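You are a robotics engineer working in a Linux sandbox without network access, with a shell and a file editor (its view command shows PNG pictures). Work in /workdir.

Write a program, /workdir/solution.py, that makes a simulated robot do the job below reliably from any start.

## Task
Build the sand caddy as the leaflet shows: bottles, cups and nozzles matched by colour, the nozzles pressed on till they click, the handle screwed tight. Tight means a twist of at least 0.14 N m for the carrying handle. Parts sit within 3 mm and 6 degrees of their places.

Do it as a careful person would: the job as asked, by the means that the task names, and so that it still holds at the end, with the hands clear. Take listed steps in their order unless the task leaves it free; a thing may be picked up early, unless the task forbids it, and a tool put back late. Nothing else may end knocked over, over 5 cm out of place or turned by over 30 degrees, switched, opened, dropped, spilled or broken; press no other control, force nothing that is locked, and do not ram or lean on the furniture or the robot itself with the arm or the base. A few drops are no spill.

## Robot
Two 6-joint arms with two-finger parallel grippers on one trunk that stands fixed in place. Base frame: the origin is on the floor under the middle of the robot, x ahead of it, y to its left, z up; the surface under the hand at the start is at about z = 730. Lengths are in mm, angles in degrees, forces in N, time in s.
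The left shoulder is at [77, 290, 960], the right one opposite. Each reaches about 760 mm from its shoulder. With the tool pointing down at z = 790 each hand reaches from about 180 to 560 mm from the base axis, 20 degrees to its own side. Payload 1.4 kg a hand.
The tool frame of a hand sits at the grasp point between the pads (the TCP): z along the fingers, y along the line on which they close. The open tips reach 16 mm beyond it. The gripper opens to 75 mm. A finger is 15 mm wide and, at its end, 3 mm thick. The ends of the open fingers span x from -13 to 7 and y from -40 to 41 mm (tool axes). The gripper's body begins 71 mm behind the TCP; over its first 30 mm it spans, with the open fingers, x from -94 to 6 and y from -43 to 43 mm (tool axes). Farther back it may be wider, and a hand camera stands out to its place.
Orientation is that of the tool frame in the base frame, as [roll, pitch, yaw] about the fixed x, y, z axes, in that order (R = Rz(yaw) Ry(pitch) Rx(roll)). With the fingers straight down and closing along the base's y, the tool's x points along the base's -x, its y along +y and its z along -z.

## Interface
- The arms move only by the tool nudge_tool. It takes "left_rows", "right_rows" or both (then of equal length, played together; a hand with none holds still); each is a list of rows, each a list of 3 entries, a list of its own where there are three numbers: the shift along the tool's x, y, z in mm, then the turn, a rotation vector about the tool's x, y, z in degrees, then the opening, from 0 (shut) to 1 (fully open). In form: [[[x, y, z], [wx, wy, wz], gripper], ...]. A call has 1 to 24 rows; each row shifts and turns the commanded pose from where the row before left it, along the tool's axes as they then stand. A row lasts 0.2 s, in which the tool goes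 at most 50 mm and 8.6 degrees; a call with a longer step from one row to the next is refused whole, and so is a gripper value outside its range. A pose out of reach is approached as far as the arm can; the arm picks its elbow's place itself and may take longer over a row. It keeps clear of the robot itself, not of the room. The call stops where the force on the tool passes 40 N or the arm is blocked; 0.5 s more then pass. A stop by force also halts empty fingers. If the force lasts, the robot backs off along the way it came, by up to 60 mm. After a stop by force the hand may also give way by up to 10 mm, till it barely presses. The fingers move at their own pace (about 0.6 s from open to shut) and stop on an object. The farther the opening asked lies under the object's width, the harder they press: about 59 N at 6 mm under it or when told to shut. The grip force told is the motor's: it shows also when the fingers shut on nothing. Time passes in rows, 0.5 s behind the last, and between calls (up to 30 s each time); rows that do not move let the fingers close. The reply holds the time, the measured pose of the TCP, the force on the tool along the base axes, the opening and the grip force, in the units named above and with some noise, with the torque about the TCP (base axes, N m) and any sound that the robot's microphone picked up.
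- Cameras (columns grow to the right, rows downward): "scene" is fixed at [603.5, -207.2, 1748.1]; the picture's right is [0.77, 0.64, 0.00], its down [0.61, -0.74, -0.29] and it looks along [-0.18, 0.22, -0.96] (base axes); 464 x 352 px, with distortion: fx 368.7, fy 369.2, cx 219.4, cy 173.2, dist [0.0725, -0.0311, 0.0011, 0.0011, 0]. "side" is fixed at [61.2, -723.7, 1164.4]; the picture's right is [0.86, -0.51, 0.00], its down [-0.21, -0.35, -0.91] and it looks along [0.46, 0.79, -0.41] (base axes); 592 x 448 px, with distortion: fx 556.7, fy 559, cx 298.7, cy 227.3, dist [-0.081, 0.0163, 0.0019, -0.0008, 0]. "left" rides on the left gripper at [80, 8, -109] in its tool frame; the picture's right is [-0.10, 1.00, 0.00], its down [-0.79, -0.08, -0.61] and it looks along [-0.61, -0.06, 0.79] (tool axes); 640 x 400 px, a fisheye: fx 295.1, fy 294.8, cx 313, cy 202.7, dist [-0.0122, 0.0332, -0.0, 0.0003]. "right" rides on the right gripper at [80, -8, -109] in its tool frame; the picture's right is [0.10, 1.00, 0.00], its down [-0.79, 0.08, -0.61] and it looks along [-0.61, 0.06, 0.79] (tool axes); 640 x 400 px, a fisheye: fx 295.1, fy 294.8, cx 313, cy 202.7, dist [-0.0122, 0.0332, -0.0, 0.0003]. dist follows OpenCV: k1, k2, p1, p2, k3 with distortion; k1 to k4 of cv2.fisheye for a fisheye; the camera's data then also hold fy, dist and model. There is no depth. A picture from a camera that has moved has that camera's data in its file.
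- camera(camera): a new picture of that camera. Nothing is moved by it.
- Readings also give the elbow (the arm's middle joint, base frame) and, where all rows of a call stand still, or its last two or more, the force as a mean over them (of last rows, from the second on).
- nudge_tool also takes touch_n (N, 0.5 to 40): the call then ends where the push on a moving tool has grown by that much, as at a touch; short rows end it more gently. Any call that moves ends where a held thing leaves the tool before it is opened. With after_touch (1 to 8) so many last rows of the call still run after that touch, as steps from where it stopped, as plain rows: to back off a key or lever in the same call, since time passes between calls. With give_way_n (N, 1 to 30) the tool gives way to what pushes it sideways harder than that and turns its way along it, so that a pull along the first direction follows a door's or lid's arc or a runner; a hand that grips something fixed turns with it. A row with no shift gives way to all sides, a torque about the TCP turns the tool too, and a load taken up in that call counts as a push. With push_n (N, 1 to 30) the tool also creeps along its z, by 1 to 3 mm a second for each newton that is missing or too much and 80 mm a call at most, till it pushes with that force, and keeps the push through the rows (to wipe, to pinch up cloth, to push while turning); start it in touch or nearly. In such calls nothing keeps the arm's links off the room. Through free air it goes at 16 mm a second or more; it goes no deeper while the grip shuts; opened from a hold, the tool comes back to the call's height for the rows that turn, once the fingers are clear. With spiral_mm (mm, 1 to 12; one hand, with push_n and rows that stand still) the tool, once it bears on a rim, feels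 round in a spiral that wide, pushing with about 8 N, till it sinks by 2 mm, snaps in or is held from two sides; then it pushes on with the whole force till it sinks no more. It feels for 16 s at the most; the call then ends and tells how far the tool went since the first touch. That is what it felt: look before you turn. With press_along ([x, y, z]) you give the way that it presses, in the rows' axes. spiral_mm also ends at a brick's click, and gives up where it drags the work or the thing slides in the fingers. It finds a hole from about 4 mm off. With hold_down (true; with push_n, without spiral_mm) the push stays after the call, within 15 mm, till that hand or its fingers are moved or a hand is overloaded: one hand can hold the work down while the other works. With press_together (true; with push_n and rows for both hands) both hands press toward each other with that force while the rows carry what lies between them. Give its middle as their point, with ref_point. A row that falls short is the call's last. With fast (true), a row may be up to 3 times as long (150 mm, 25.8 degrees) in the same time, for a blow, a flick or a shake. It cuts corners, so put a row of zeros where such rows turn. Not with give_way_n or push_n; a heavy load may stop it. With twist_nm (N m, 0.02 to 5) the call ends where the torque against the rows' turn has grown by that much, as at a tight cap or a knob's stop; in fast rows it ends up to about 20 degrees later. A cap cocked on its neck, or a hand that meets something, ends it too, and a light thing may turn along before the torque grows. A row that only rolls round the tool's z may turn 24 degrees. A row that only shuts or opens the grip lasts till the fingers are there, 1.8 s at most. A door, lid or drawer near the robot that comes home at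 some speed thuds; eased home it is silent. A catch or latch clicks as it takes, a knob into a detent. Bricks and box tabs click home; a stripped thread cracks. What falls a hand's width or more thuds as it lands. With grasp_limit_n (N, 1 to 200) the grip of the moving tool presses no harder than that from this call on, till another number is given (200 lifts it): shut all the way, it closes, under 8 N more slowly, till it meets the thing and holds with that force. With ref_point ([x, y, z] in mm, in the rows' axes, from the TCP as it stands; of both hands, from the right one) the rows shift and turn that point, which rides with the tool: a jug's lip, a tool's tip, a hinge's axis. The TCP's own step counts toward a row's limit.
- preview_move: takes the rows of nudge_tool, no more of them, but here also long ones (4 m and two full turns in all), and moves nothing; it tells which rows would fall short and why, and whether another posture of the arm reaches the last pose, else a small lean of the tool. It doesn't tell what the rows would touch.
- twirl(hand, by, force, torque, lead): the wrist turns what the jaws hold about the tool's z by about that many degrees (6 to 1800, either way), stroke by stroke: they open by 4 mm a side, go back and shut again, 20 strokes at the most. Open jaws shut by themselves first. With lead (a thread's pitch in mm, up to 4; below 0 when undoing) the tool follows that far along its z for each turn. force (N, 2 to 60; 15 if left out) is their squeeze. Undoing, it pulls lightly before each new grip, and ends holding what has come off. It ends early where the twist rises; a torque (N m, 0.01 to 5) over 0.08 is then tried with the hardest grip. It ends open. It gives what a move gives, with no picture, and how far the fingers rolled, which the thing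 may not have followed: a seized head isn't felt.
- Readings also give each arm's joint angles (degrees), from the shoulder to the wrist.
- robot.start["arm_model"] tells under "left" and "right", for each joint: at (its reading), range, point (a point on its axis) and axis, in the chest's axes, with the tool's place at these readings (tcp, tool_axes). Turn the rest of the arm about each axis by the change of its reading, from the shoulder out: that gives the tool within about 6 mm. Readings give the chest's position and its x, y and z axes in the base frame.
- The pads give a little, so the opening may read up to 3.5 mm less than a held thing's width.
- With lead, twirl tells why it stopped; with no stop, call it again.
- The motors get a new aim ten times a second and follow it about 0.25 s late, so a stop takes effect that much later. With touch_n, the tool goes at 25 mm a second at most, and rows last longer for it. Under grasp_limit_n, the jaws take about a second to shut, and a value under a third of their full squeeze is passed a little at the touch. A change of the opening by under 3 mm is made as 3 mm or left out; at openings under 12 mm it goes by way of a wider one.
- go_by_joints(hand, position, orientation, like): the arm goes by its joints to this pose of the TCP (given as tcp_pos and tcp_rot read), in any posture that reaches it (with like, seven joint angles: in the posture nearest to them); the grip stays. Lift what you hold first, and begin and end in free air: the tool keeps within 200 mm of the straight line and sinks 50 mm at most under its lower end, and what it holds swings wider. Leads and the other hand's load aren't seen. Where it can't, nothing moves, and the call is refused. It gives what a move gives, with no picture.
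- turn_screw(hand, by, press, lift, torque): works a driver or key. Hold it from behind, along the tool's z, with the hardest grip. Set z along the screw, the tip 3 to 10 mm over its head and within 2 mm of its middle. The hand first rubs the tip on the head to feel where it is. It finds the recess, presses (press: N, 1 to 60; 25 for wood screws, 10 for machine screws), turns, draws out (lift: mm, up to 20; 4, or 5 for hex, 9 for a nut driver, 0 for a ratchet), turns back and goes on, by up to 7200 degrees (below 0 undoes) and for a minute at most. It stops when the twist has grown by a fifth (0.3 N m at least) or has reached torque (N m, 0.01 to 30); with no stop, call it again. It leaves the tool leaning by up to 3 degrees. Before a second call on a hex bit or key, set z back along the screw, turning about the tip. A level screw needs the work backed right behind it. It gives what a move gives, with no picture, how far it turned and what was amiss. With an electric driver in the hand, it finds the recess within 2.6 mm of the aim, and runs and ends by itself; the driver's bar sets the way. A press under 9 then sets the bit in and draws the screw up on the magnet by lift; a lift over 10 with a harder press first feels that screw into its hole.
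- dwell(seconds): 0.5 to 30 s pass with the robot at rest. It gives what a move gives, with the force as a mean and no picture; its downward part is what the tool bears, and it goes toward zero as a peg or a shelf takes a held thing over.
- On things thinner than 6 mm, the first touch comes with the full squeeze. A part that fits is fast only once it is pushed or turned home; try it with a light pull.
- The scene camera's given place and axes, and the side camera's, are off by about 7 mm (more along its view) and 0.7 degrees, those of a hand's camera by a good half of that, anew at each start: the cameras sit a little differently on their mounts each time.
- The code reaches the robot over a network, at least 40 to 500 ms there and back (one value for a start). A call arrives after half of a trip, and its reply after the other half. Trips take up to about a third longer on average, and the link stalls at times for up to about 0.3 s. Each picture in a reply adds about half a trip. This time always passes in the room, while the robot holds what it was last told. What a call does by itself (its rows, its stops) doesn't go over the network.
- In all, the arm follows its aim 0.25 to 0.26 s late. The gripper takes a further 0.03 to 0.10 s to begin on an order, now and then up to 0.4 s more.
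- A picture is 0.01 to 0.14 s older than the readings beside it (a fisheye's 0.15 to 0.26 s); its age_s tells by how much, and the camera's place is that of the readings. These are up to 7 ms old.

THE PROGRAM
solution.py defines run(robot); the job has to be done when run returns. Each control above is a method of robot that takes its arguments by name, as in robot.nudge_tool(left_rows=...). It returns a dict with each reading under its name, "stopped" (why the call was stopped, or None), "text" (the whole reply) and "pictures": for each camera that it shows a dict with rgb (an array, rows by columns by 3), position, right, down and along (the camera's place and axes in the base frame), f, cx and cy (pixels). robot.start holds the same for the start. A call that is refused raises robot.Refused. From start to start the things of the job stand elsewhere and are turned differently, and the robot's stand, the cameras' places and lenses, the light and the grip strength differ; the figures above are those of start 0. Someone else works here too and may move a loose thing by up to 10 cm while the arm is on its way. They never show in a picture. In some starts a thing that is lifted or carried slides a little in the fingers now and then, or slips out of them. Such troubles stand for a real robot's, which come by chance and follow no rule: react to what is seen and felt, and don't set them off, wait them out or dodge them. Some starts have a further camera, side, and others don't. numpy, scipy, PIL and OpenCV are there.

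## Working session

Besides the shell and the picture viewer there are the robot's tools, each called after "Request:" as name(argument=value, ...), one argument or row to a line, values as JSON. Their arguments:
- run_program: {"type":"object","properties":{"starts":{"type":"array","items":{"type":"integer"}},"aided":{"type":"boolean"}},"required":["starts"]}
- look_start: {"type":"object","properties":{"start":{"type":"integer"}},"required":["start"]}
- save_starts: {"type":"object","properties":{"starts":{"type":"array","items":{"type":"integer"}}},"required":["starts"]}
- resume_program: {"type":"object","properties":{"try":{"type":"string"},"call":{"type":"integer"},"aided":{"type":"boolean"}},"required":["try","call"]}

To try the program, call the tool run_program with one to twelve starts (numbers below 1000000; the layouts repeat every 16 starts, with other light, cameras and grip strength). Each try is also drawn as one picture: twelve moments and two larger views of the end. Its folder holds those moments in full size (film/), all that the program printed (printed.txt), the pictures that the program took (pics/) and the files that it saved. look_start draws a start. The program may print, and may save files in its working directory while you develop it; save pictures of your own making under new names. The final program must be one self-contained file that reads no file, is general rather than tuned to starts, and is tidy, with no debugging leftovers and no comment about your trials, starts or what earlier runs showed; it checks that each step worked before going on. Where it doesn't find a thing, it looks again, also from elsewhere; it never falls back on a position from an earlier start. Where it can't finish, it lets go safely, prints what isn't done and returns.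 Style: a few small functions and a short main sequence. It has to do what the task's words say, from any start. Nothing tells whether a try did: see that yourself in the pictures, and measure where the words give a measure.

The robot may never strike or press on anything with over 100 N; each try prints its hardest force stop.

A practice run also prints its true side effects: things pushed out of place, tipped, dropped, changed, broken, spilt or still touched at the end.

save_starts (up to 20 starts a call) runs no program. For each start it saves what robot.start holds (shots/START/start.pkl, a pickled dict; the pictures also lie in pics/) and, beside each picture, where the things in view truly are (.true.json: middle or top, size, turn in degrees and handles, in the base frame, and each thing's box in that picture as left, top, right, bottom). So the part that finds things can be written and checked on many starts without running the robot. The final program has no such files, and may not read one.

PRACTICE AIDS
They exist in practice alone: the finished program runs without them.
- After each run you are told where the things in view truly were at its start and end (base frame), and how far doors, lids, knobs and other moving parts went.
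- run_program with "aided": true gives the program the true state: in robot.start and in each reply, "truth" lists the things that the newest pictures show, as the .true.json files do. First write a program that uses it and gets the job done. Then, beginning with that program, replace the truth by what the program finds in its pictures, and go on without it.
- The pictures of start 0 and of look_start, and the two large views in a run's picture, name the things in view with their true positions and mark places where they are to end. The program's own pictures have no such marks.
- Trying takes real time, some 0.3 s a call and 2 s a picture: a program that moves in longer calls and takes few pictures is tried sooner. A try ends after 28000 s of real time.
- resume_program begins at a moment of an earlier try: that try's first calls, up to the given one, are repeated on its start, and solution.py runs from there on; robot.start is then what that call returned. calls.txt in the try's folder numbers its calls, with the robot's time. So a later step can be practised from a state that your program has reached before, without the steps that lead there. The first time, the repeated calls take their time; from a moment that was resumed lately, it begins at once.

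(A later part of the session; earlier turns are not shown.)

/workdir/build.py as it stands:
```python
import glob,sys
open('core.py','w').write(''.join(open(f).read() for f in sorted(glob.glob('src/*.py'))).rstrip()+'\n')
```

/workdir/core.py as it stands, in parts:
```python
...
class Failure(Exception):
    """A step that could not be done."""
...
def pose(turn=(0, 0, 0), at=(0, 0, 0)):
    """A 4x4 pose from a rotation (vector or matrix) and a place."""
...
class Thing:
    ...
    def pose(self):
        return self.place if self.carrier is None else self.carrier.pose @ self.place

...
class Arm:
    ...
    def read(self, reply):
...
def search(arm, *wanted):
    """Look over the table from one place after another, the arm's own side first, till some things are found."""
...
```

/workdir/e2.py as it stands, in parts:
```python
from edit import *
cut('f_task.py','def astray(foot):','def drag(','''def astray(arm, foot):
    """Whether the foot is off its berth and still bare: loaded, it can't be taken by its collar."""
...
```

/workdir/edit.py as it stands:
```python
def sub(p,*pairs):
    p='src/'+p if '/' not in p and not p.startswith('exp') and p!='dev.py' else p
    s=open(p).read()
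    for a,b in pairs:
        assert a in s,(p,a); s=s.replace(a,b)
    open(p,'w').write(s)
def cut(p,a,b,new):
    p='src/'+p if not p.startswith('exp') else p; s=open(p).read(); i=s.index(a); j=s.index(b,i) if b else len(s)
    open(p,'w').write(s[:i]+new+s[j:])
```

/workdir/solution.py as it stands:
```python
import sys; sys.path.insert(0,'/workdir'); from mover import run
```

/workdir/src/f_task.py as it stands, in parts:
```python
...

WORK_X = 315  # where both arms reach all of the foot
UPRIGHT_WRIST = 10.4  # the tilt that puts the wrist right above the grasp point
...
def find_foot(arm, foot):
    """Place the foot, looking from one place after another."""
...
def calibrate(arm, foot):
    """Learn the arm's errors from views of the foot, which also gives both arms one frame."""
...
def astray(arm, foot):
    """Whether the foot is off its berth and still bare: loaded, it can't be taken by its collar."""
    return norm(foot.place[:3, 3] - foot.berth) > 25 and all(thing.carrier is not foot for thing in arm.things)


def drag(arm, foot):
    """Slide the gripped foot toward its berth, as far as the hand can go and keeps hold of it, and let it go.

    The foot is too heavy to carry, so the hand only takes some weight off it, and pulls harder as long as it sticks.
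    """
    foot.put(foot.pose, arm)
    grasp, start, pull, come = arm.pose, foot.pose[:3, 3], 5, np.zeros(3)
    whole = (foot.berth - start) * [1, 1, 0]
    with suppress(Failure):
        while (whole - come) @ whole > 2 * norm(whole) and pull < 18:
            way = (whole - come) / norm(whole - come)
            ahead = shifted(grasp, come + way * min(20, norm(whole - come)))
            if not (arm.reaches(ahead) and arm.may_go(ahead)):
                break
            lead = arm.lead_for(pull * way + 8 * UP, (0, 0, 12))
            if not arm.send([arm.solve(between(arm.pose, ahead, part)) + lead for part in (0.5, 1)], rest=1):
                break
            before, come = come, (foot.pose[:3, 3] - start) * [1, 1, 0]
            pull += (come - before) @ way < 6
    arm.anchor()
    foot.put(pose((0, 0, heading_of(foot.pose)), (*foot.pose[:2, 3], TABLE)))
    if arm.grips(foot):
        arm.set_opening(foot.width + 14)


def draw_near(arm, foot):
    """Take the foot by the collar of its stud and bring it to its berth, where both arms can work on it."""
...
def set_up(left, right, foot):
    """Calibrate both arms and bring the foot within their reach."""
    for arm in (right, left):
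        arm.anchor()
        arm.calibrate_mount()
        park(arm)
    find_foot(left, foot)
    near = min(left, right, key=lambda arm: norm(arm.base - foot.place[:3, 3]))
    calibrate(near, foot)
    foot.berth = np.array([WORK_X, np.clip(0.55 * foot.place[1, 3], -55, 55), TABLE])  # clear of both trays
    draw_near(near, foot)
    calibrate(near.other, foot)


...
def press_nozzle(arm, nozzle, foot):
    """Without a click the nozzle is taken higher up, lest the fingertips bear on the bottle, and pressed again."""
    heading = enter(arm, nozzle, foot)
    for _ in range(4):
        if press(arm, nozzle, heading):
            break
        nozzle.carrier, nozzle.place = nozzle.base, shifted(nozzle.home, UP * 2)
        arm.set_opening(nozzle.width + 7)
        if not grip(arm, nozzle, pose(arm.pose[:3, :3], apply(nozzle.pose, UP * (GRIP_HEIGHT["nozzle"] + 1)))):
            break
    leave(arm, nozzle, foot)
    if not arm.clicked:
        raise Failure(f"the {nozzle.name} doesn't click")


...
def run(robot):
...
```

Request:
run_program(
  starts=[101,3,6,9,12,7],
  aided=true,
)

```text
start 101: the program ran to its end; ended at 380 s after 283 calls; force stops 0; side effects: none; picture: runs/037_start101/film.png
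truly, at the start (base frame, mm): caddy foot middle [443.0, -34.0, 747.0], turned -80.0 degrees; red sand bottle middle [507.0, 167.0, 772.0], turned -139.0 degrees; yellow sand bottle middle [505.0, 355.0, 772.0], turned -64.0 degrees; green sand bottle middle [508.0, 261.0, 772.0], turned -89.0 degrees; blue sand bottle middle [339.0, 346.0, 768.0], turned 129.0 degrees; purple sand bottle middle [423.0, 214.0, 772.0], turned -64.0 degrees; red nozzle middle [505.0, -325.0, 749.0], turned -93.0 degrees; yellow nozzle middle [414.0, -407.0, 749.0], turned -93.0 degrees; green nozzle middle [425.0, -237.0, 749.0], turned -93.0 degrees; blue nozzle middle [421.0, -321.0, 749.0], turned -93.0 degrees; purple nozzle middle [508.0, -240.0, 749.0], turned -93.0 degrees; carrying handle middle [500.0, -420.0, 812.0], turned -93.0 degrees; bottle tray middle [466.0, 261.0, 737.0], turned -89.0 degrees; nozzle tray middle [465.0, -328.0, 738.0], turned -93.0 degrees; teal t-shirt middle [701.0, 345.0, 762.0], its own corners (two of the hem, then the upper outer ends) [[622.0, 340.0, 731.0], [694.0, 349.0, 731.0], [750.0, 247.0, 731.0], [646.0, 422.0, 731.0]], the middle of its top edge [785.0, 323.0, 735.0], 20% lying open
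truly, at the end (base frame, mm): caddy foot middle [314.0, -21.0, 747.0], turned -79.0 degrees; red sand bottle middle [507.0, 167.0, 772.0], turned -139.0 degrees; yellow sand bottle middle [505.0, 355.0, 772.0], turned -64.0 degrees; green sand bottle middle [508.0, 261.0, 772.0], turned -89.0 degrees; blue sand bottle middle [352.0, 21.0, 782.0], turned 77.0 degrees; purple sand bottle middle [286.0, 29.0, 782.0], turned -1.0 degrees; red nozzle middle [505.0, -325.0, 749.0], turned -93.0 degrees; yellow nozzle middle [414.0, -407.0, 749.0], turned -93.0 degrees; green nozzle middle [425.0, -237.0, 749.0], turned -93.0 degrees; blue nozzle middle [421.0, -321.0, 749.0], turned -93.0 degrees; purple nozzle middle [508.0, -240.0, 749.0], turned -93.0 degrees; carrying handle middle [500.0, -420.0, 812.0], turned -93.0 degrees; nozzle tray middle [465.0, -328.0, 738.0], turned -93.0 degrees; bottle tray middle [466.0, 261.0, 737.0], turned -89.0 degrees; caddy leaflet middle [682.0, -4.0, 863.0], turned -88.0 degrees; batik mat middle [680.0, -342.0, 754.0], its own corners [[761.0, -301.0, 731.0], [679.0, -440.0, 733.0], [738.0, -390.0, 754.0], [622.0, -274.0, 731.0]], 22% lying open
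Trying again: the foot has been moved

start 3: the program ran to its end; ended at 424 s after 355 calls; force stops 0; side effects: none; picture: runs/037_start3/film.png
truly, at the start (base frame, mm): caddy foot middle [491.0, 37.0, 747.0], turned -93.0 degrees; red sand bottle middle [557.0, 235.0, 772.0], turned -139.0 degrees; yellow sand bottle middle [554.0, 423.0, 772.0], turned -64.0 degrees; green sand bottle middle [558.0, 329.0, 772.0], turned -89.0 degrees; blue sand bottle middle [333.0, 336.0, 768.0], turned 150.0 degrees; purple sand bottle middle [472.0, 282.0, 772.0], turned -64.0 degrees; red nozzle middle [544.0, -227.0, 749.0], turned -92.0 degrees; yellow nozzle middle [455.0, -312.0, 749.0], turned -92.0 degrees; green nozzle middle [461.0, -142.0, 749.0], turned -92.0 degrees; blue nozzle middle [460.0, -226.0, 749.0], turned -92.0 degrees; purple nozzle middle [544.0, -142.0, 749.0], turned -92.0 degrees; carrying handle middle [541.0, -322.0, 812.0], turned -92.0 degrees; bottle tray middle [516.0, 329.0, 737.0], turned -89.0 degrees; nozzle tray middle [504.0, -231.0, 738.0], turned -92.0 degrees
truly, at the end (base frame, mm): caddy foot middle [310.0, 18.0, 747.0], turned -90.0 degrees; red sand bottle middle [557.0, 235.0, 772.0], turned -139.0 degrees; yellow sand bottle middle [554.0, 423.0, 772.0], turned -64.0 degrees; green sand bottle middle [558.0, 329.0, 772.0], turned -89.0 degrees; blue sand bottle middle [355.0, 52.0, 782.0], turned 101.0 degrees; purple sand bottle middle [292.0, 72.0, 782.0], turned -7.0 degrees; red nozzle middle [544.0, -227.0, 749.0], turned -92.0 degrees; yellow nozzle middle [455.0, -312.0, 749.0], turned -92.0 degrees; green nozzle middle [461.0, -142.0, 749.0], turned -92.0 degrees; blue nozzle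 middle [460.0, -226.0, 749.0], turned -92.0 degrees; purple nozzle middle [544.0, -142.0, 749.0], turned -92.0 degrees; carrying handle middle [541.0, -322.0, 812.0], turned -92.0 degrees; nozzle tray middle [504.0, -231.0, 738.0], turned -92.0 degrees; bottle tray middle [516.0, 329.0, 737.0], turned -89.0 degrees; caddy leaflet middle [779.0, 23.0, 863.0], turned -85.0 degrees
Trying again: the foot has been moved

start 6: the program ran to its end; ended at 433 s after 306 calls; force stops 0; side effects: none; picture: runs/037_start6/film.png
truly, at the start (base frame, mm): caddy foot middle [461.0, 25.0, 747.0], turned -76.0 degrees; red sand bottle middle [503.0, 227.0, 772.0], turned -140.0 degrees; yellow sand bottle middle [503.0, 415.0, 772.0], turned -65.0 degrees; green sand bottle middle [505.0, 321.0, 772.0], turned -90.0 degrees; blue sand bottle middle [311.0, 332.0, 768.0], turned -59.0 degrees; purple sand bottle middle [419.0, 275.0, 772.0], turned -65.0 degrees; red nozzle middle [483.0, -246.0, 749.0], turned -97.0 degrees; yellow nozzle middle [387.0, -321.0, 749.0], turned -97.0 degrees; green nozzle middle [409.0, -152.0, 749.0], turned -97.0 degrees; blue nozzle middle [400.0, -236.0, 749.0], turned -97.0 degrees; purple nozzle middle [492.0, -161.0, 749.0], turned -97.0 degrees; carrying handle middle [471.0, -340.0, 812.0], turned -97.0 degrees; nozzle tray middle [443.0, -245.0, 738.0], turned -97.0 degrees; bottle tray middle [463.0, 321.0, 737.0], turned -90.0 degrees; batik mat middle [681.0, -292.0, 754.0], its own corners [[761.0, -251.0, 731.0], [679.0, -390.0, 733.0], [738.0, -340.0, 754.0], [622.0, -224.0, 731.0]], 22% lying open; caddy leaflet middle [727.0, 51.0, 863.0], turned -95.0 degrees
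truly, at the end (base frame, mm): caddy foot middle [332.0, 15.0, 747.0], turned -76.0 degrees; red sand bottle middle [503.0, 227.0, 772.0], turned -140.0 degrees; yellow sand bottle middle [503.0, 415.0, 772.0], turned -65.0 degrees; green sand bottle middle [505.0, 321.0, 772.0], turned -90.0 degrees; blue sand bottle middle [367.0, 58.0, 782.0], turned -105.0 degrees; purple sand bottle middle [302.0, 63.0, 782.0], turned 15.0 degrees; red nozzle middle [483.0, -246.0, 749.0], turned -97.0 degrees; yellow nozzle middle [387.0, -321.0, 749.0], turned -97.0 degrees; green nozzle middle [409.0, -152.0, 749.0], turned -97.0 degrees; blue nozzle middle [400.0, -236.0, 749.0], turned -97.0 degrees; purple nozzle middle [492.0, -161.0, 749.0], turned -97.0 degrees; carrying handle middle [471.0, -340.0, 812.0], turned -97.0 degrees; nozzle tray middle [443.0, -245.0, 738.0], turned -97.0 degrees; bottle tray middle [463.0, 321.0, 737.0], turned -90.0 degrees; caddy leaflet middle [727.0, 51.0, 863.0], turned -95.0 degrees; batik mat middle [681.0, -292.0, 754.0], its own corners [[761.0, -251.0, 731.0], [679.0, -390.0, 733.0], [738.0, -340.0, 754.0], [622.0, -224.0, 731.0]], 22% lying open
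Trying again: the foot has been moved

start 9: the program ran to its end; ended at 454 s after 318 calls; force stops 0; side effects: none; picture: runs/037_start9/film.png
truly, at the start (base frame, mm): caddy foot middle [448.0, -19.0, 747.0], turned -60.0 degrees; red sand bottle middle [499.0, 162.0, 772.0], turned -144.0 degrees; yellow sand bottle middle [511.0, 350.0, 772.0], turned -69.0 degrees; green sand bottle middle [507.0, 256.0, 772.0], turned -94.0 degrees; blue sand bottle middle [398.0, 316.0, 772.0], turned 71.0 degrees; purple sand bottle middle [418.0, 215.0, 772.0], turned -69.0 degrees; red nozzle middle [490.0, -303.0, 749.0], turned -94.0 degrees; yellow nozzle middle [399.0, -385.0, 749.0], turned -94.0 degrees; green nozzle middle [411.0, -215.0, 749.0], turned -94.0 degrees; blue nozzle middle [407.0, -299.0, 749.0], turned -94.0 degrees; purple nozzle middle [494.0, -219.0, 749.0], turned -94.0 degrees; carrying handle middle [484.0, -398.0, 812.0], turned -94.0 degrees; nozzle tray middle [450.0, -306.0, 738.0], turned -94.0 degrees; bottle tray middle [465.0, 258.0, 737.0], turned -94.0 degrees; caddy leaflet middle [720.0, -25.0, 863.0], turned -91.0 degrees
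truly, at the end (base frame, mm): caddy foot middle [309.0, -1.0, 747.0], turned -64.0 degrees; red sand bottle middle [499.0, 162.0, 772.0], turned -144.0 degrees; yellow sand bottle middle [511.0, 350.0, 772.0], turned -69.0 degrees; green sand bottle middle [507.0, 256.0, 772.0], turned -94.0 degrees; blue sand bottle middle [335.0, 50.0, 782.0], turned 48.0 degrees; purple sand bottle middle [269.0, 40.0, 782.0], turned 34.0 degrees; red nozzle middle [490.0, -303.0, 749.0], turned -94.0 degrees; yellow nozzle middle [399.0, -385.0, 749.0], turned -94.0 degrees; green nozzle middle [411.0, -215.0, 749.0], turned -94.0 degrees; blue nozzle middle [407.0, -299.0, 749.0], turned -94.0 degrees; purple nozzle middle [494.0, -219.0, 749.0], turned -94.0 degrees; carrying handle middle [484.0, -398.0, 812.0], turned -94.0 degrees; bottle tray middle [465.0, 258.0, 737.0], turned -94.0 degrees; nozzle tray middle [450.0, -306.0, 738.0], turned -94.0 degrees; caddy leaflet middle [720.0, -25.0, 863.0], turned -91.0 degrees; batik mat middle [680.0, -342.0, 754.0], its own corners [[761.0, -301.0, 731.0], [679.0, -440.0, 733.0], [738.0, -390.0, 754.0], [622.0, -274.0, 731.0]], 22% lying open
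Trying again: the foot has been moved

start 12: the program ran to its end; ended at 396 s after 301 calls; force stops 0; side effects: none; picture: runs/037_start12/film.png
truly, at the start (base frame, mm): caddy foot middle [465.0, 28.0, 747.0], turned -9.0 degrees; red sand bottle middle [503.0, 234.0, 772.0], turned -141.0 degrees; yellow sand bottle middle [507.0, 422.0, 772.0], turned -66.0 degrees; green sand bottle middle [507.0, 328.0, 772.0], turned -91.0 degrees; blue sand bottle middle [418.0, 366.0, 772.0], turned -143.0 degrees; purple sand bottle middle [420.0, 283.0, 772.0], turned -66.0 degrees; red nozzle middle [495.0, -277.0, 749.0], turned -92.0 degrees; yellow nozzle middle [406.0, -361.0, 749.0], turned -92.0 degrees; green nozzle middle [413.0, -191.0, 749.0], turned -92.0 degrees; blue nozzle middle [411.0, -275.0, 749.0], turned -92.0 degrees; purple nozzle middle [496.0, -192.0, 749.0], turned -92.0 degrees; carrying handle middle [492.0, -372.0, 812.0], turned -92.0 degrees; nozzle tray middle [455.0, -281.0, 738.0], turned -92.0 degrees; bottle tray middle [465.0, 329.0, 737.0], turned -91.0 degrees; caddy leaflet middle [680.0, 50.0, 863.0], turned -89.0 degrees; batik mat middle [681.0, -292.0, 754.0], its own corners [[761.0, -251.0, 731.0], [679.0, -390.0, 733.0], [738.0, -340.0, 754.0], [622.0, -224.0, 731.0]], 22% lying open
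truly, at the end (base frame, mm): caddy foot middle [296.0, 62.0, 747.0], turned -10.0 degrees; red sand bottle middle [503.0, 234.0, 772.0], turned -141.0 degrees; yellow sand bottle middle [507.0, 422.0, 772.0], turned -66.0 degrees; green sand bottle middle [507.0, 328.0, 772.0], turned -91.0 degrees; blue sand bottle middle [271.0, 113.0, 782.0], turned 107.0 degrees; purple sand bottle middle [241.0, 54.0, 782.0], turned 5.0 degrees; red nozzle middle [495.0, -277.0, 749.0], turned -92.0 degrees; yellow nozzle middle [406.0, -361.0, 749.0], turned -92.0 degrees; green nozzle middle [413.0, -191.0, 749.0], turned -92.0 degrees; blue nozzle middle [411.0, -275.0, 749.0], turned -92.0 degrees; purple nozzle middle [496.0, -192.0, 749.0], turned -92.0 degrees; carrying handle middle [492.0, -372.0, 812.0], turned -92.0 degrees; nozzle tray middle [455.0, -281.0, 738.0], turned -92.0 degrees; bottle tray middle [465.0, 329.0, 737.0], turned -91.0 degrees; caddy leaflet middle [680.0, 50.0, 863.0], turned -89.0 degrees; batik mat middle [681.0, -292.0, 754.0], its own corners [[761.0, -251.0, 731.0], [679.0, -390.0, 733.0], [738.0, -340.0, 754.0], [622.0, -224.0, 731.0]], 22% lying open
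Trying again: the left hand finds no way to reach with the purple bottle

start 7: the program ran to its end; ended at 427 s after 338 calls; force stops 0; side effects: none; picture: runs/037_start7/film.png
truly, at the start (base frame, mm): caddy foot middle [453.0, -96.0, 747.0], turned 148.0 degrees; red sand bottle middle [503.0, 127.0, 772.0], turned -140.0 degrees; yellow sand bottle middle [503.0, 315.0, 772.0], turned -65.0 degrees; green sand bottle middle [505.0, 221.0, 772.0], turned -90.0 degrees; blue sand bottle middle [278.0, 258.0, 768.0], turned 77.0 degrees; purple sand bottle middle [419.0, 175.0, 772.0], turned -65.0 degrees; red nozzle middle [486.0, -372.0, 749.0], turned -94.0 degrees; yellow nozzle middle [394.0, -453.0, 749.0], turned -94.0 degrees; green nozzle middle [408.0, -284.0, 749.0], turned -94.0 degrees; blue nozzle middle [403.0, -367.0, 749.0], turned -94.0 degrees; purple nozzle middle [490.0, -288.0, 749.0], turned -94.0 degrees; carrying handle middle [480.0, -467.0, 812.0], turned -94.0 degrees; bottle tray middle [463.0, 221.0, 737.0], turned -90.0 degrees; nozzle tray middle [446.0, -375.0, 738.0], turned -94.0 degrees; caddy leaflet middle [690.0, -44.0, 863.0], turned -91.0 degrees
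truly, at the end (base frame, mm): caddy foot middle [317.0, -39.0, 747.0], turned 146.0 degrees; red sand bottle middle [503.0, 127.0, 772.0], turned -140.0 degrees; yellow sand bottle middle [503.0, 315.0, 772.0], turned -65.0 degrees; green sand bottle middle [505.0, 221.0, 772.0], turned -90.0 degrees; blue sand bottle middle [318.0, -94.0, 782.0], turned 94.0 degrees; purple sand bottle middle [371.0, -53.0, 782.0], turned 46.0 degrees; red nozzle middle [486.0, -372.0, 749.0], turned -94.0 degrees; yellow nozzle middle [394.0, -453.0, 749.0], turned -94.0 degrees; green nozzle middle [408.0, -284.0, 749.0], turned -94.0 degrees; blue nozzle middle [403.0, -367.0, 749.0], turned -94.0 degrees; purple nozzle middle [490.0, -288.0, 749.0], turned -94.0 degrees; carrying handle middle [480.0, -467.0, 812.0], turned -94.0 degrees; nozzle tray middle [446.0, -375.0, 738.0], turned -94.0 degrees; bottle tray middle [463.0, 221.0, 737.0], turned -90.0 degrees; caddy leaflet middle [690.0, -44.0, 863.0], turned -91.0 degrees
Trying again: the foot has been moved
```

```bash
cd /workdir && grep -E "DRAWN|DRAW |MOVER [df]|PRINT|!!" runs/037_start{101,3,6,9,12,7}/dev.txt | sed 's/runs.037_start//; s/.dev.txt//; s/, 0, .730.0, 764.0.)//; s/ 730\. *//g' | cut -c1-170; grep -E "drag call|DRAW" runs/037_start6/dev.txt | cut -c1-150 | head -64
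```

```text
101:DRAW call 23 right from [442.69 -52.17] to [315.  -28.7] true ([443.0, -34.0, 747.0], -80.0
101:DRAWN call 79 at [319.41 -26.99] true ([318.0, -18.0, 747.0], -87.0
101:DRAW call 109 left from [319.41 -26.99] to [ 295.  -123.7 ] true ([318.0, -18.0, 747.0], -87.0
101:   !! 139 nudge_tool stopped in row 3 (left hand): the arm was blocked; the commanded pose is now the measured one ['stopped in row 3 (left hand): the arm was blocked
101:DRAWN call 146 at [ 297.8  -105.23 ] true ([302.0, -95.0, 747.0], -82.0
101:MOVER done; est [ 297.8  -105.23 ] true ([302.0, -95.0, 747.0], -82.0
101:PRINT Trying again: the foot has been moved
101:DRAW call 174 right from [297.55 -97.94] to [315.  -28.7] true ([302.0, -95.0, 747.0], -82.0
101:DRAWN call 216 at [314.52 -28.48] true ([314.0, -21.0, 747.0], -79.0
3:DRAW call 22 left from [493.01  48.64] to [315.    26.75] true ([491.0, 37.0, 747.0], -93.0
3:DRAWN call 79 at [321.59  24.7 ] true ([320.0, 17.0, 747.0], -88.0
3:DRAW call 105 left from [321.59  24.7 ] to [235.   -28.25] true ([320.0, 17.0, 747.0], -88.0
3:MOVER failed the foot could not be drawn near
3:MOVER done; est [275.42  -9.49] true ([273.0, -14.0, 747.0], -85.0
3:PRINT Trying again: the foot has been moved
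3:DRAW call 252 left from [275.5   -8.48] to [315.    26.75] true ([273.0, -14.0, 747.0], -85.0
3:DRAWN call 289 at [312.05  24.65] true ([310.0, 18.0, 747.0], -90.0
6:DRAW call 22 left from [462.49  29.95] to [315.    16.47] true ([461.0, 25.0, 747.0], -76.0
6:DRAWN call 70 at [317.6   13.01] true ([318.0, 7.0, 747.0], -75.0
6:DRAW call 99 left from [317.6   13.01] to [230.    26.47] true ([318.0, 7.0, 747.0], -75.0
6:MOVER failed the foot could not be drawn near
6:MOVER done; est [278.35  16.66] true ([277.0, 10.0, 747.0], -77.0
6:PRINT Trying again: the foot has been moved
6:DRAW call 232 left from [278.26  17.15] to [315.    16.47] true ([277.0, 10.0, 747.0], -77.0
6:DRAWN call 239 at [332.7   20.81] true ([332.0, 15.0, 747.0], -76.0
9:DRAW call 23 right from [454.18 -42.78] to [315.   -23.53] true ([448.0, -19.0, 747.0], -60.0
9:DRAWN call 68 at [319.38 -22.15] true ([315.0, 0.0, 747.0], -62.0
9:DRAW call 95 left from [319.38 -22.15] to [235.   -78.53] true ([315.0, 0.0, 747.0], -62.0
9:MOVER failed the foot could not be drawn near
9:MOVER done; est [293.7  -42.85] true ([288.0, -20.0, 747.0], -64.0
9:PRINT Trying again: the foot has been moved
9:DRAW call 225 right from [293.56 -42.55] to [315.   -23.53] true ([288.0, -20.0, 747.0], -64.0
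9:DRAWN call 249 at [314.32 -22.53] true ([309.0, -1.0, 747.0], -64.0
12:DRAW call 25 left from [423.38  71.34] to [315.    39.24] true ([418.0, 81.0, 747.0], -9.0
12:DRAWN call 79 at [322.71  38.83] true ([319.0, 46.0, 747.0], -11.0
12:DRAW call 108 left from [322.71  38.83] to [240.    99.24] true ([319.0, 46.0, 747.0], -11.0
12:MOVER failed the foot could not be drawn near
12:MOVER done; est [300.31  54.84] true ([296.0, 62.0, 747.0], -10.0
12:PRINT Trying again: the left hand finds no way to reach with the purple bottle
7:DRAW call 23 right from [ 458.16 -109.22 ] to [315. -55.] true ([453.0, -96.0, 747.0], 148.0
7:DRAWN call 72 at [319.23 -54.34] true ([317.0, -39.0, 747.0], 149.0
7:DRAW call 105 right from [319.23 -54.34] to [240.   5.] true ([317.0, -39.0, 747.0], 149.0
7:MOVER failed the foot could not be drawn near
7:MOVER done; est [250.17 -81.61] true ([246.0, -63.0, 747.0], 148.0
7:PRINT Trying again: the foot has been moved
7:DRAW call 233 right from [249.69 -82.03] to [315. -55.] true ([246.0, -63.0, 747.0], 148.0
7:DRAWN call 269 at [321.95 -55.67] true ([317.0, -39.0, 747.0], 146.0
DRAW call 22 left from [462.49  29.95 730.  ] to [315.    16.47 730.  ] true ([461.0, 25.0, 747.0], -76.0, 0, [730.0, 764.0])
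   drag call 34 foot [459.4   29.36 730.99] tilt 17 head -34 F [10.   1.4 -8.5] lead mm [-31.52 -11.14  18.77]
   drag call 36 foot [455.85  29.35 730.99] tilt 17 head -33 F [ 8.6  1.4 -7.6] lead mm [-37.07 -12.51  17.09]
   drag call 38 foot [451.22  28.89 731.07] tilt 17 head -33 F [ 8.9  0.6 -5.9] lead mm [-42.88 -11.38  15.44]
   drag call 40 foot [446.67  28.31 730.96] tilt 17 head -33 F [10.6  0.6 -6.9] lead mm [-49.94 -10.24  14.01]
   drag call 42 foot [432.95  26.46 730.82] tilt 16 head -34 F [ 9.6  1.6 -5.7] lead mm [-48.39  -7.47  12.6 ]
   drag call 44 foot [413.92  23.99 730.69] tilt 15 head -34 F [ 9.   0.3 -5.8] lead mm [-44.25  -5.08  11.84]
   drag call 46 foot [398.1   22.21 730.79] tilt 15 head -34 F [10.2 -0.3 -5.9] lead mm [-47.88  -3.85  10.99]
   drag call 48 foot [383.23  20.32 730.71] tilt 16 head -34 F [ 9.2  0.  -5.2] lead mm [-48.41  -2.73  10.46]
   drag call 50 foot [365.96  18.81 730.25] tilt 15 head -34 F [10.2 -0.3 -5.5] lead mm [-45.8   -1.64  10.17]
   drag call 52 foot [347.27  17.21 730.11] tilt 15 head -34 F [ 9.1  0.6 -6. ] lead mm [-44.42   0.1    9.6 ]
   drag call 54 foot [337.12  16.47 730.18] tilt 16 head -34 F [ 9.9  0.6 -6.9] lead mm [-52.32   1.63   9.05]
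   drag call 56 foot [318.98  15.96 730.38] tilt 15 head -34 F [ 8.6 -1.2 -5.7] lead mm [-44.07   3.16   8.08]
   drag call 58 foot [318.82  16.24 730.31] tilt 15 head -34 F [ 9.7 -1.4 -5.2] lead mm [-47.68   9.65   6.79]
   drag call 60 foot [318.42  16.4  730.28] tilt 15 head -34 F [10.3 -0.4 -7. ] lead mm [-52.75   8.22   6.83]
   drag call 62 foot [317.88  16.38 730.27] tilt 15 head -34 F [10.8  0.5 -5.6] lead mm [-57.93   7.75   6.86]
   drag call 64 foot [314.79  17.12 730.33] tilt 15 head -34 F [10.9 -1.3 -5.3] lead mm [-61.09  10.58   6.28]
   drag call 66 foot [318.22  14.49 730.  ] tilt 15 head -34 F [-0.1 -0.2 -0.4] lead mm [-1.9 -0.3  0.5]
DRAWN call 70 at [317.6   13.01 730.  ] true ([318.0, 7.0, 747.0], -75.0, 0, [730.0, 764.0])
DRAW call 99 left from [317.6   13.01 730.  ] to [230.    26.47 730.  ] true ([318.0, 7.0, 747.0], -75.0, 0, [730.0, 764.0])
   drag call 111 foot [312.84  14.19 730.72] tilt 17 head -47 F [ 9.  -1.2 -7.2] lead mm [-31.24   1.45   9.9 ]
   drag call 113 foot [309.07  14.58 730.71] tilt 17 head -47 F [ 9.  -0.9 -7.5] lead mm [-32.19   0.92   9.74]
   drag call 115 foot [303.11  15.14 730.82] tilt 17 head -47 F [ 8.  -2.4 -7.5] lead mm [-36.02   3.86   8.3 ]
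   drag call 117 foot [299.46  15.93 730.57] tilt 17 head -47 F [10.3 -1.3 -6.7] lead mm [-44.4    7.3    7.25]
   drag call 119 foot [288.91  16.77 730.79] tilt 16 head -48 F [ 9.3 -2.8 -7.4] lead mm [-44.02  10.66   5.92]
   drag call 121 foot [279.01  18.07 730.96] tilt 16 head -48 F [ 8.9 -1.6 -6.6] lead mm [-44.67  11.7    5.49]
   drag call 123 foot [282.13  16.01 730.  ] tilt 17 head -47 F [-0.1  0.   0.1] lead mm [-2.8  1.7  0.2]
   drag call 140 foot [276.79  17.35 730.68] tilt 17 head -51 F [ 8.3 -0.5 -7.3] lead mm [-31.59   3.97   8.39]
   drag call 142 foot [279.24  15.86 730.  ] tilt 17 head -51 F [-0.6  0.6 -0.1] lead mm [-2.2  0.5  0.2]
   drag call 156 foot [279.5   16.66 730.  ] tilt 15 head -52 F [ 0.  -0.4  0.1] lead mm [ 0.4  0.1 -0.3]
   drag call 172 foot [275.41  17.62 730.56] tilt 17 head -52 F [ 8.6 -1.4 -6.7] lead mm [-32.29   4.24   8.46]
   drag call 174 foot [277.89  16.08 730.  ] tilt 17 head -51 F [0.9 0.3 0. ] lead mm [-3.   0.7  0.1]
   drag call 188 foot [277.77  16.72 730.  ] tilt 15 head -53 F [ 1.   0.2 -0.6] lead mm [ 0.6  0.7 -0.1]
   drag call 205 foot [278.73  16.99 730.  ] tilt 15 head -52 F [ 0.  -0.2 -0.3] lead mm [ 0.3  0.1 -0.1]
DRAW call 232 left from [278.26  17.15 730.  ] to [315.    16.47 730.  ] true ([277.0, 10.0, 747.0], -77.0, 0, [730.0, 764.0])
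DRAWN call 239 at [332.7   20.81 730.  ] true ([332.0, 15.0, 747.0], -76.0, 0, [730.0, 764.0])
```

```bash
cd /workdir && python3 - <<'EOF'
from edit import *
sub('f_task.py',
('while (whole - come) @ whole > 2 * norm(whole) and pull < 18:','while (whole - come) @ whole > 4 * norm(whole) and pull < 18:'),
('arm.pose, foot.pose[:3, 3], 5, np.zeros(3)','arm.pose, foot.pose[:3, 3], 6, np.zeros(3)'),
('- foot.berth) > 25 and','- foot.berth) > 20 and'),
('WORK_X = 315','WORK_X = 312'),
('''    draw_near(near, foot)
    calibrate(near.other, foot)
''','''    for _ in range(4):
        draw_near(near, foot)
        known = foot.place
        calibrate(near.other, foot)
        find_foot(near, foot)
        if norm((foot.place - known)[:3, 3]) < 12:
            return
    raise Failure("the arms don't agree where the foot is")
'''))
EOF
python3 build.py && echo "import sys; sys.path.insert(0,'/workdir'); from full import run" > solution.py
cat > check.py <<'EOF'
"""Summarise dev logs of a run."""
import sys,glob,re,os
for d in sorted(glob.glob(f'runs/{sys.argv[1]}_*')):
    L=open(d+'/dev.txt').read().split('\n') if os.path.exists(d+'/dev.txt') else []
    print(d,'placed',sum(l.startswith('PLACED') for l in L),'lowers',sum(l.startswith('LOWER') for l in L),'picks',sum(l.startswith('PICK_UP') for l in L),'swings',sum(l.startswith('SWING') for l in L))
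    for l in L:
        if l.startswith('PRINT') and 'is built' not in l: print('    ',l[:150])
        if '!!' in l and not re.search(r"None \['(sound|heard|the microphone)",l) and 'preview_move' not in l and 'snap' not in l and 'click' not in l: print('    ',l[:170])
EOF
```

```text
(no output)
```

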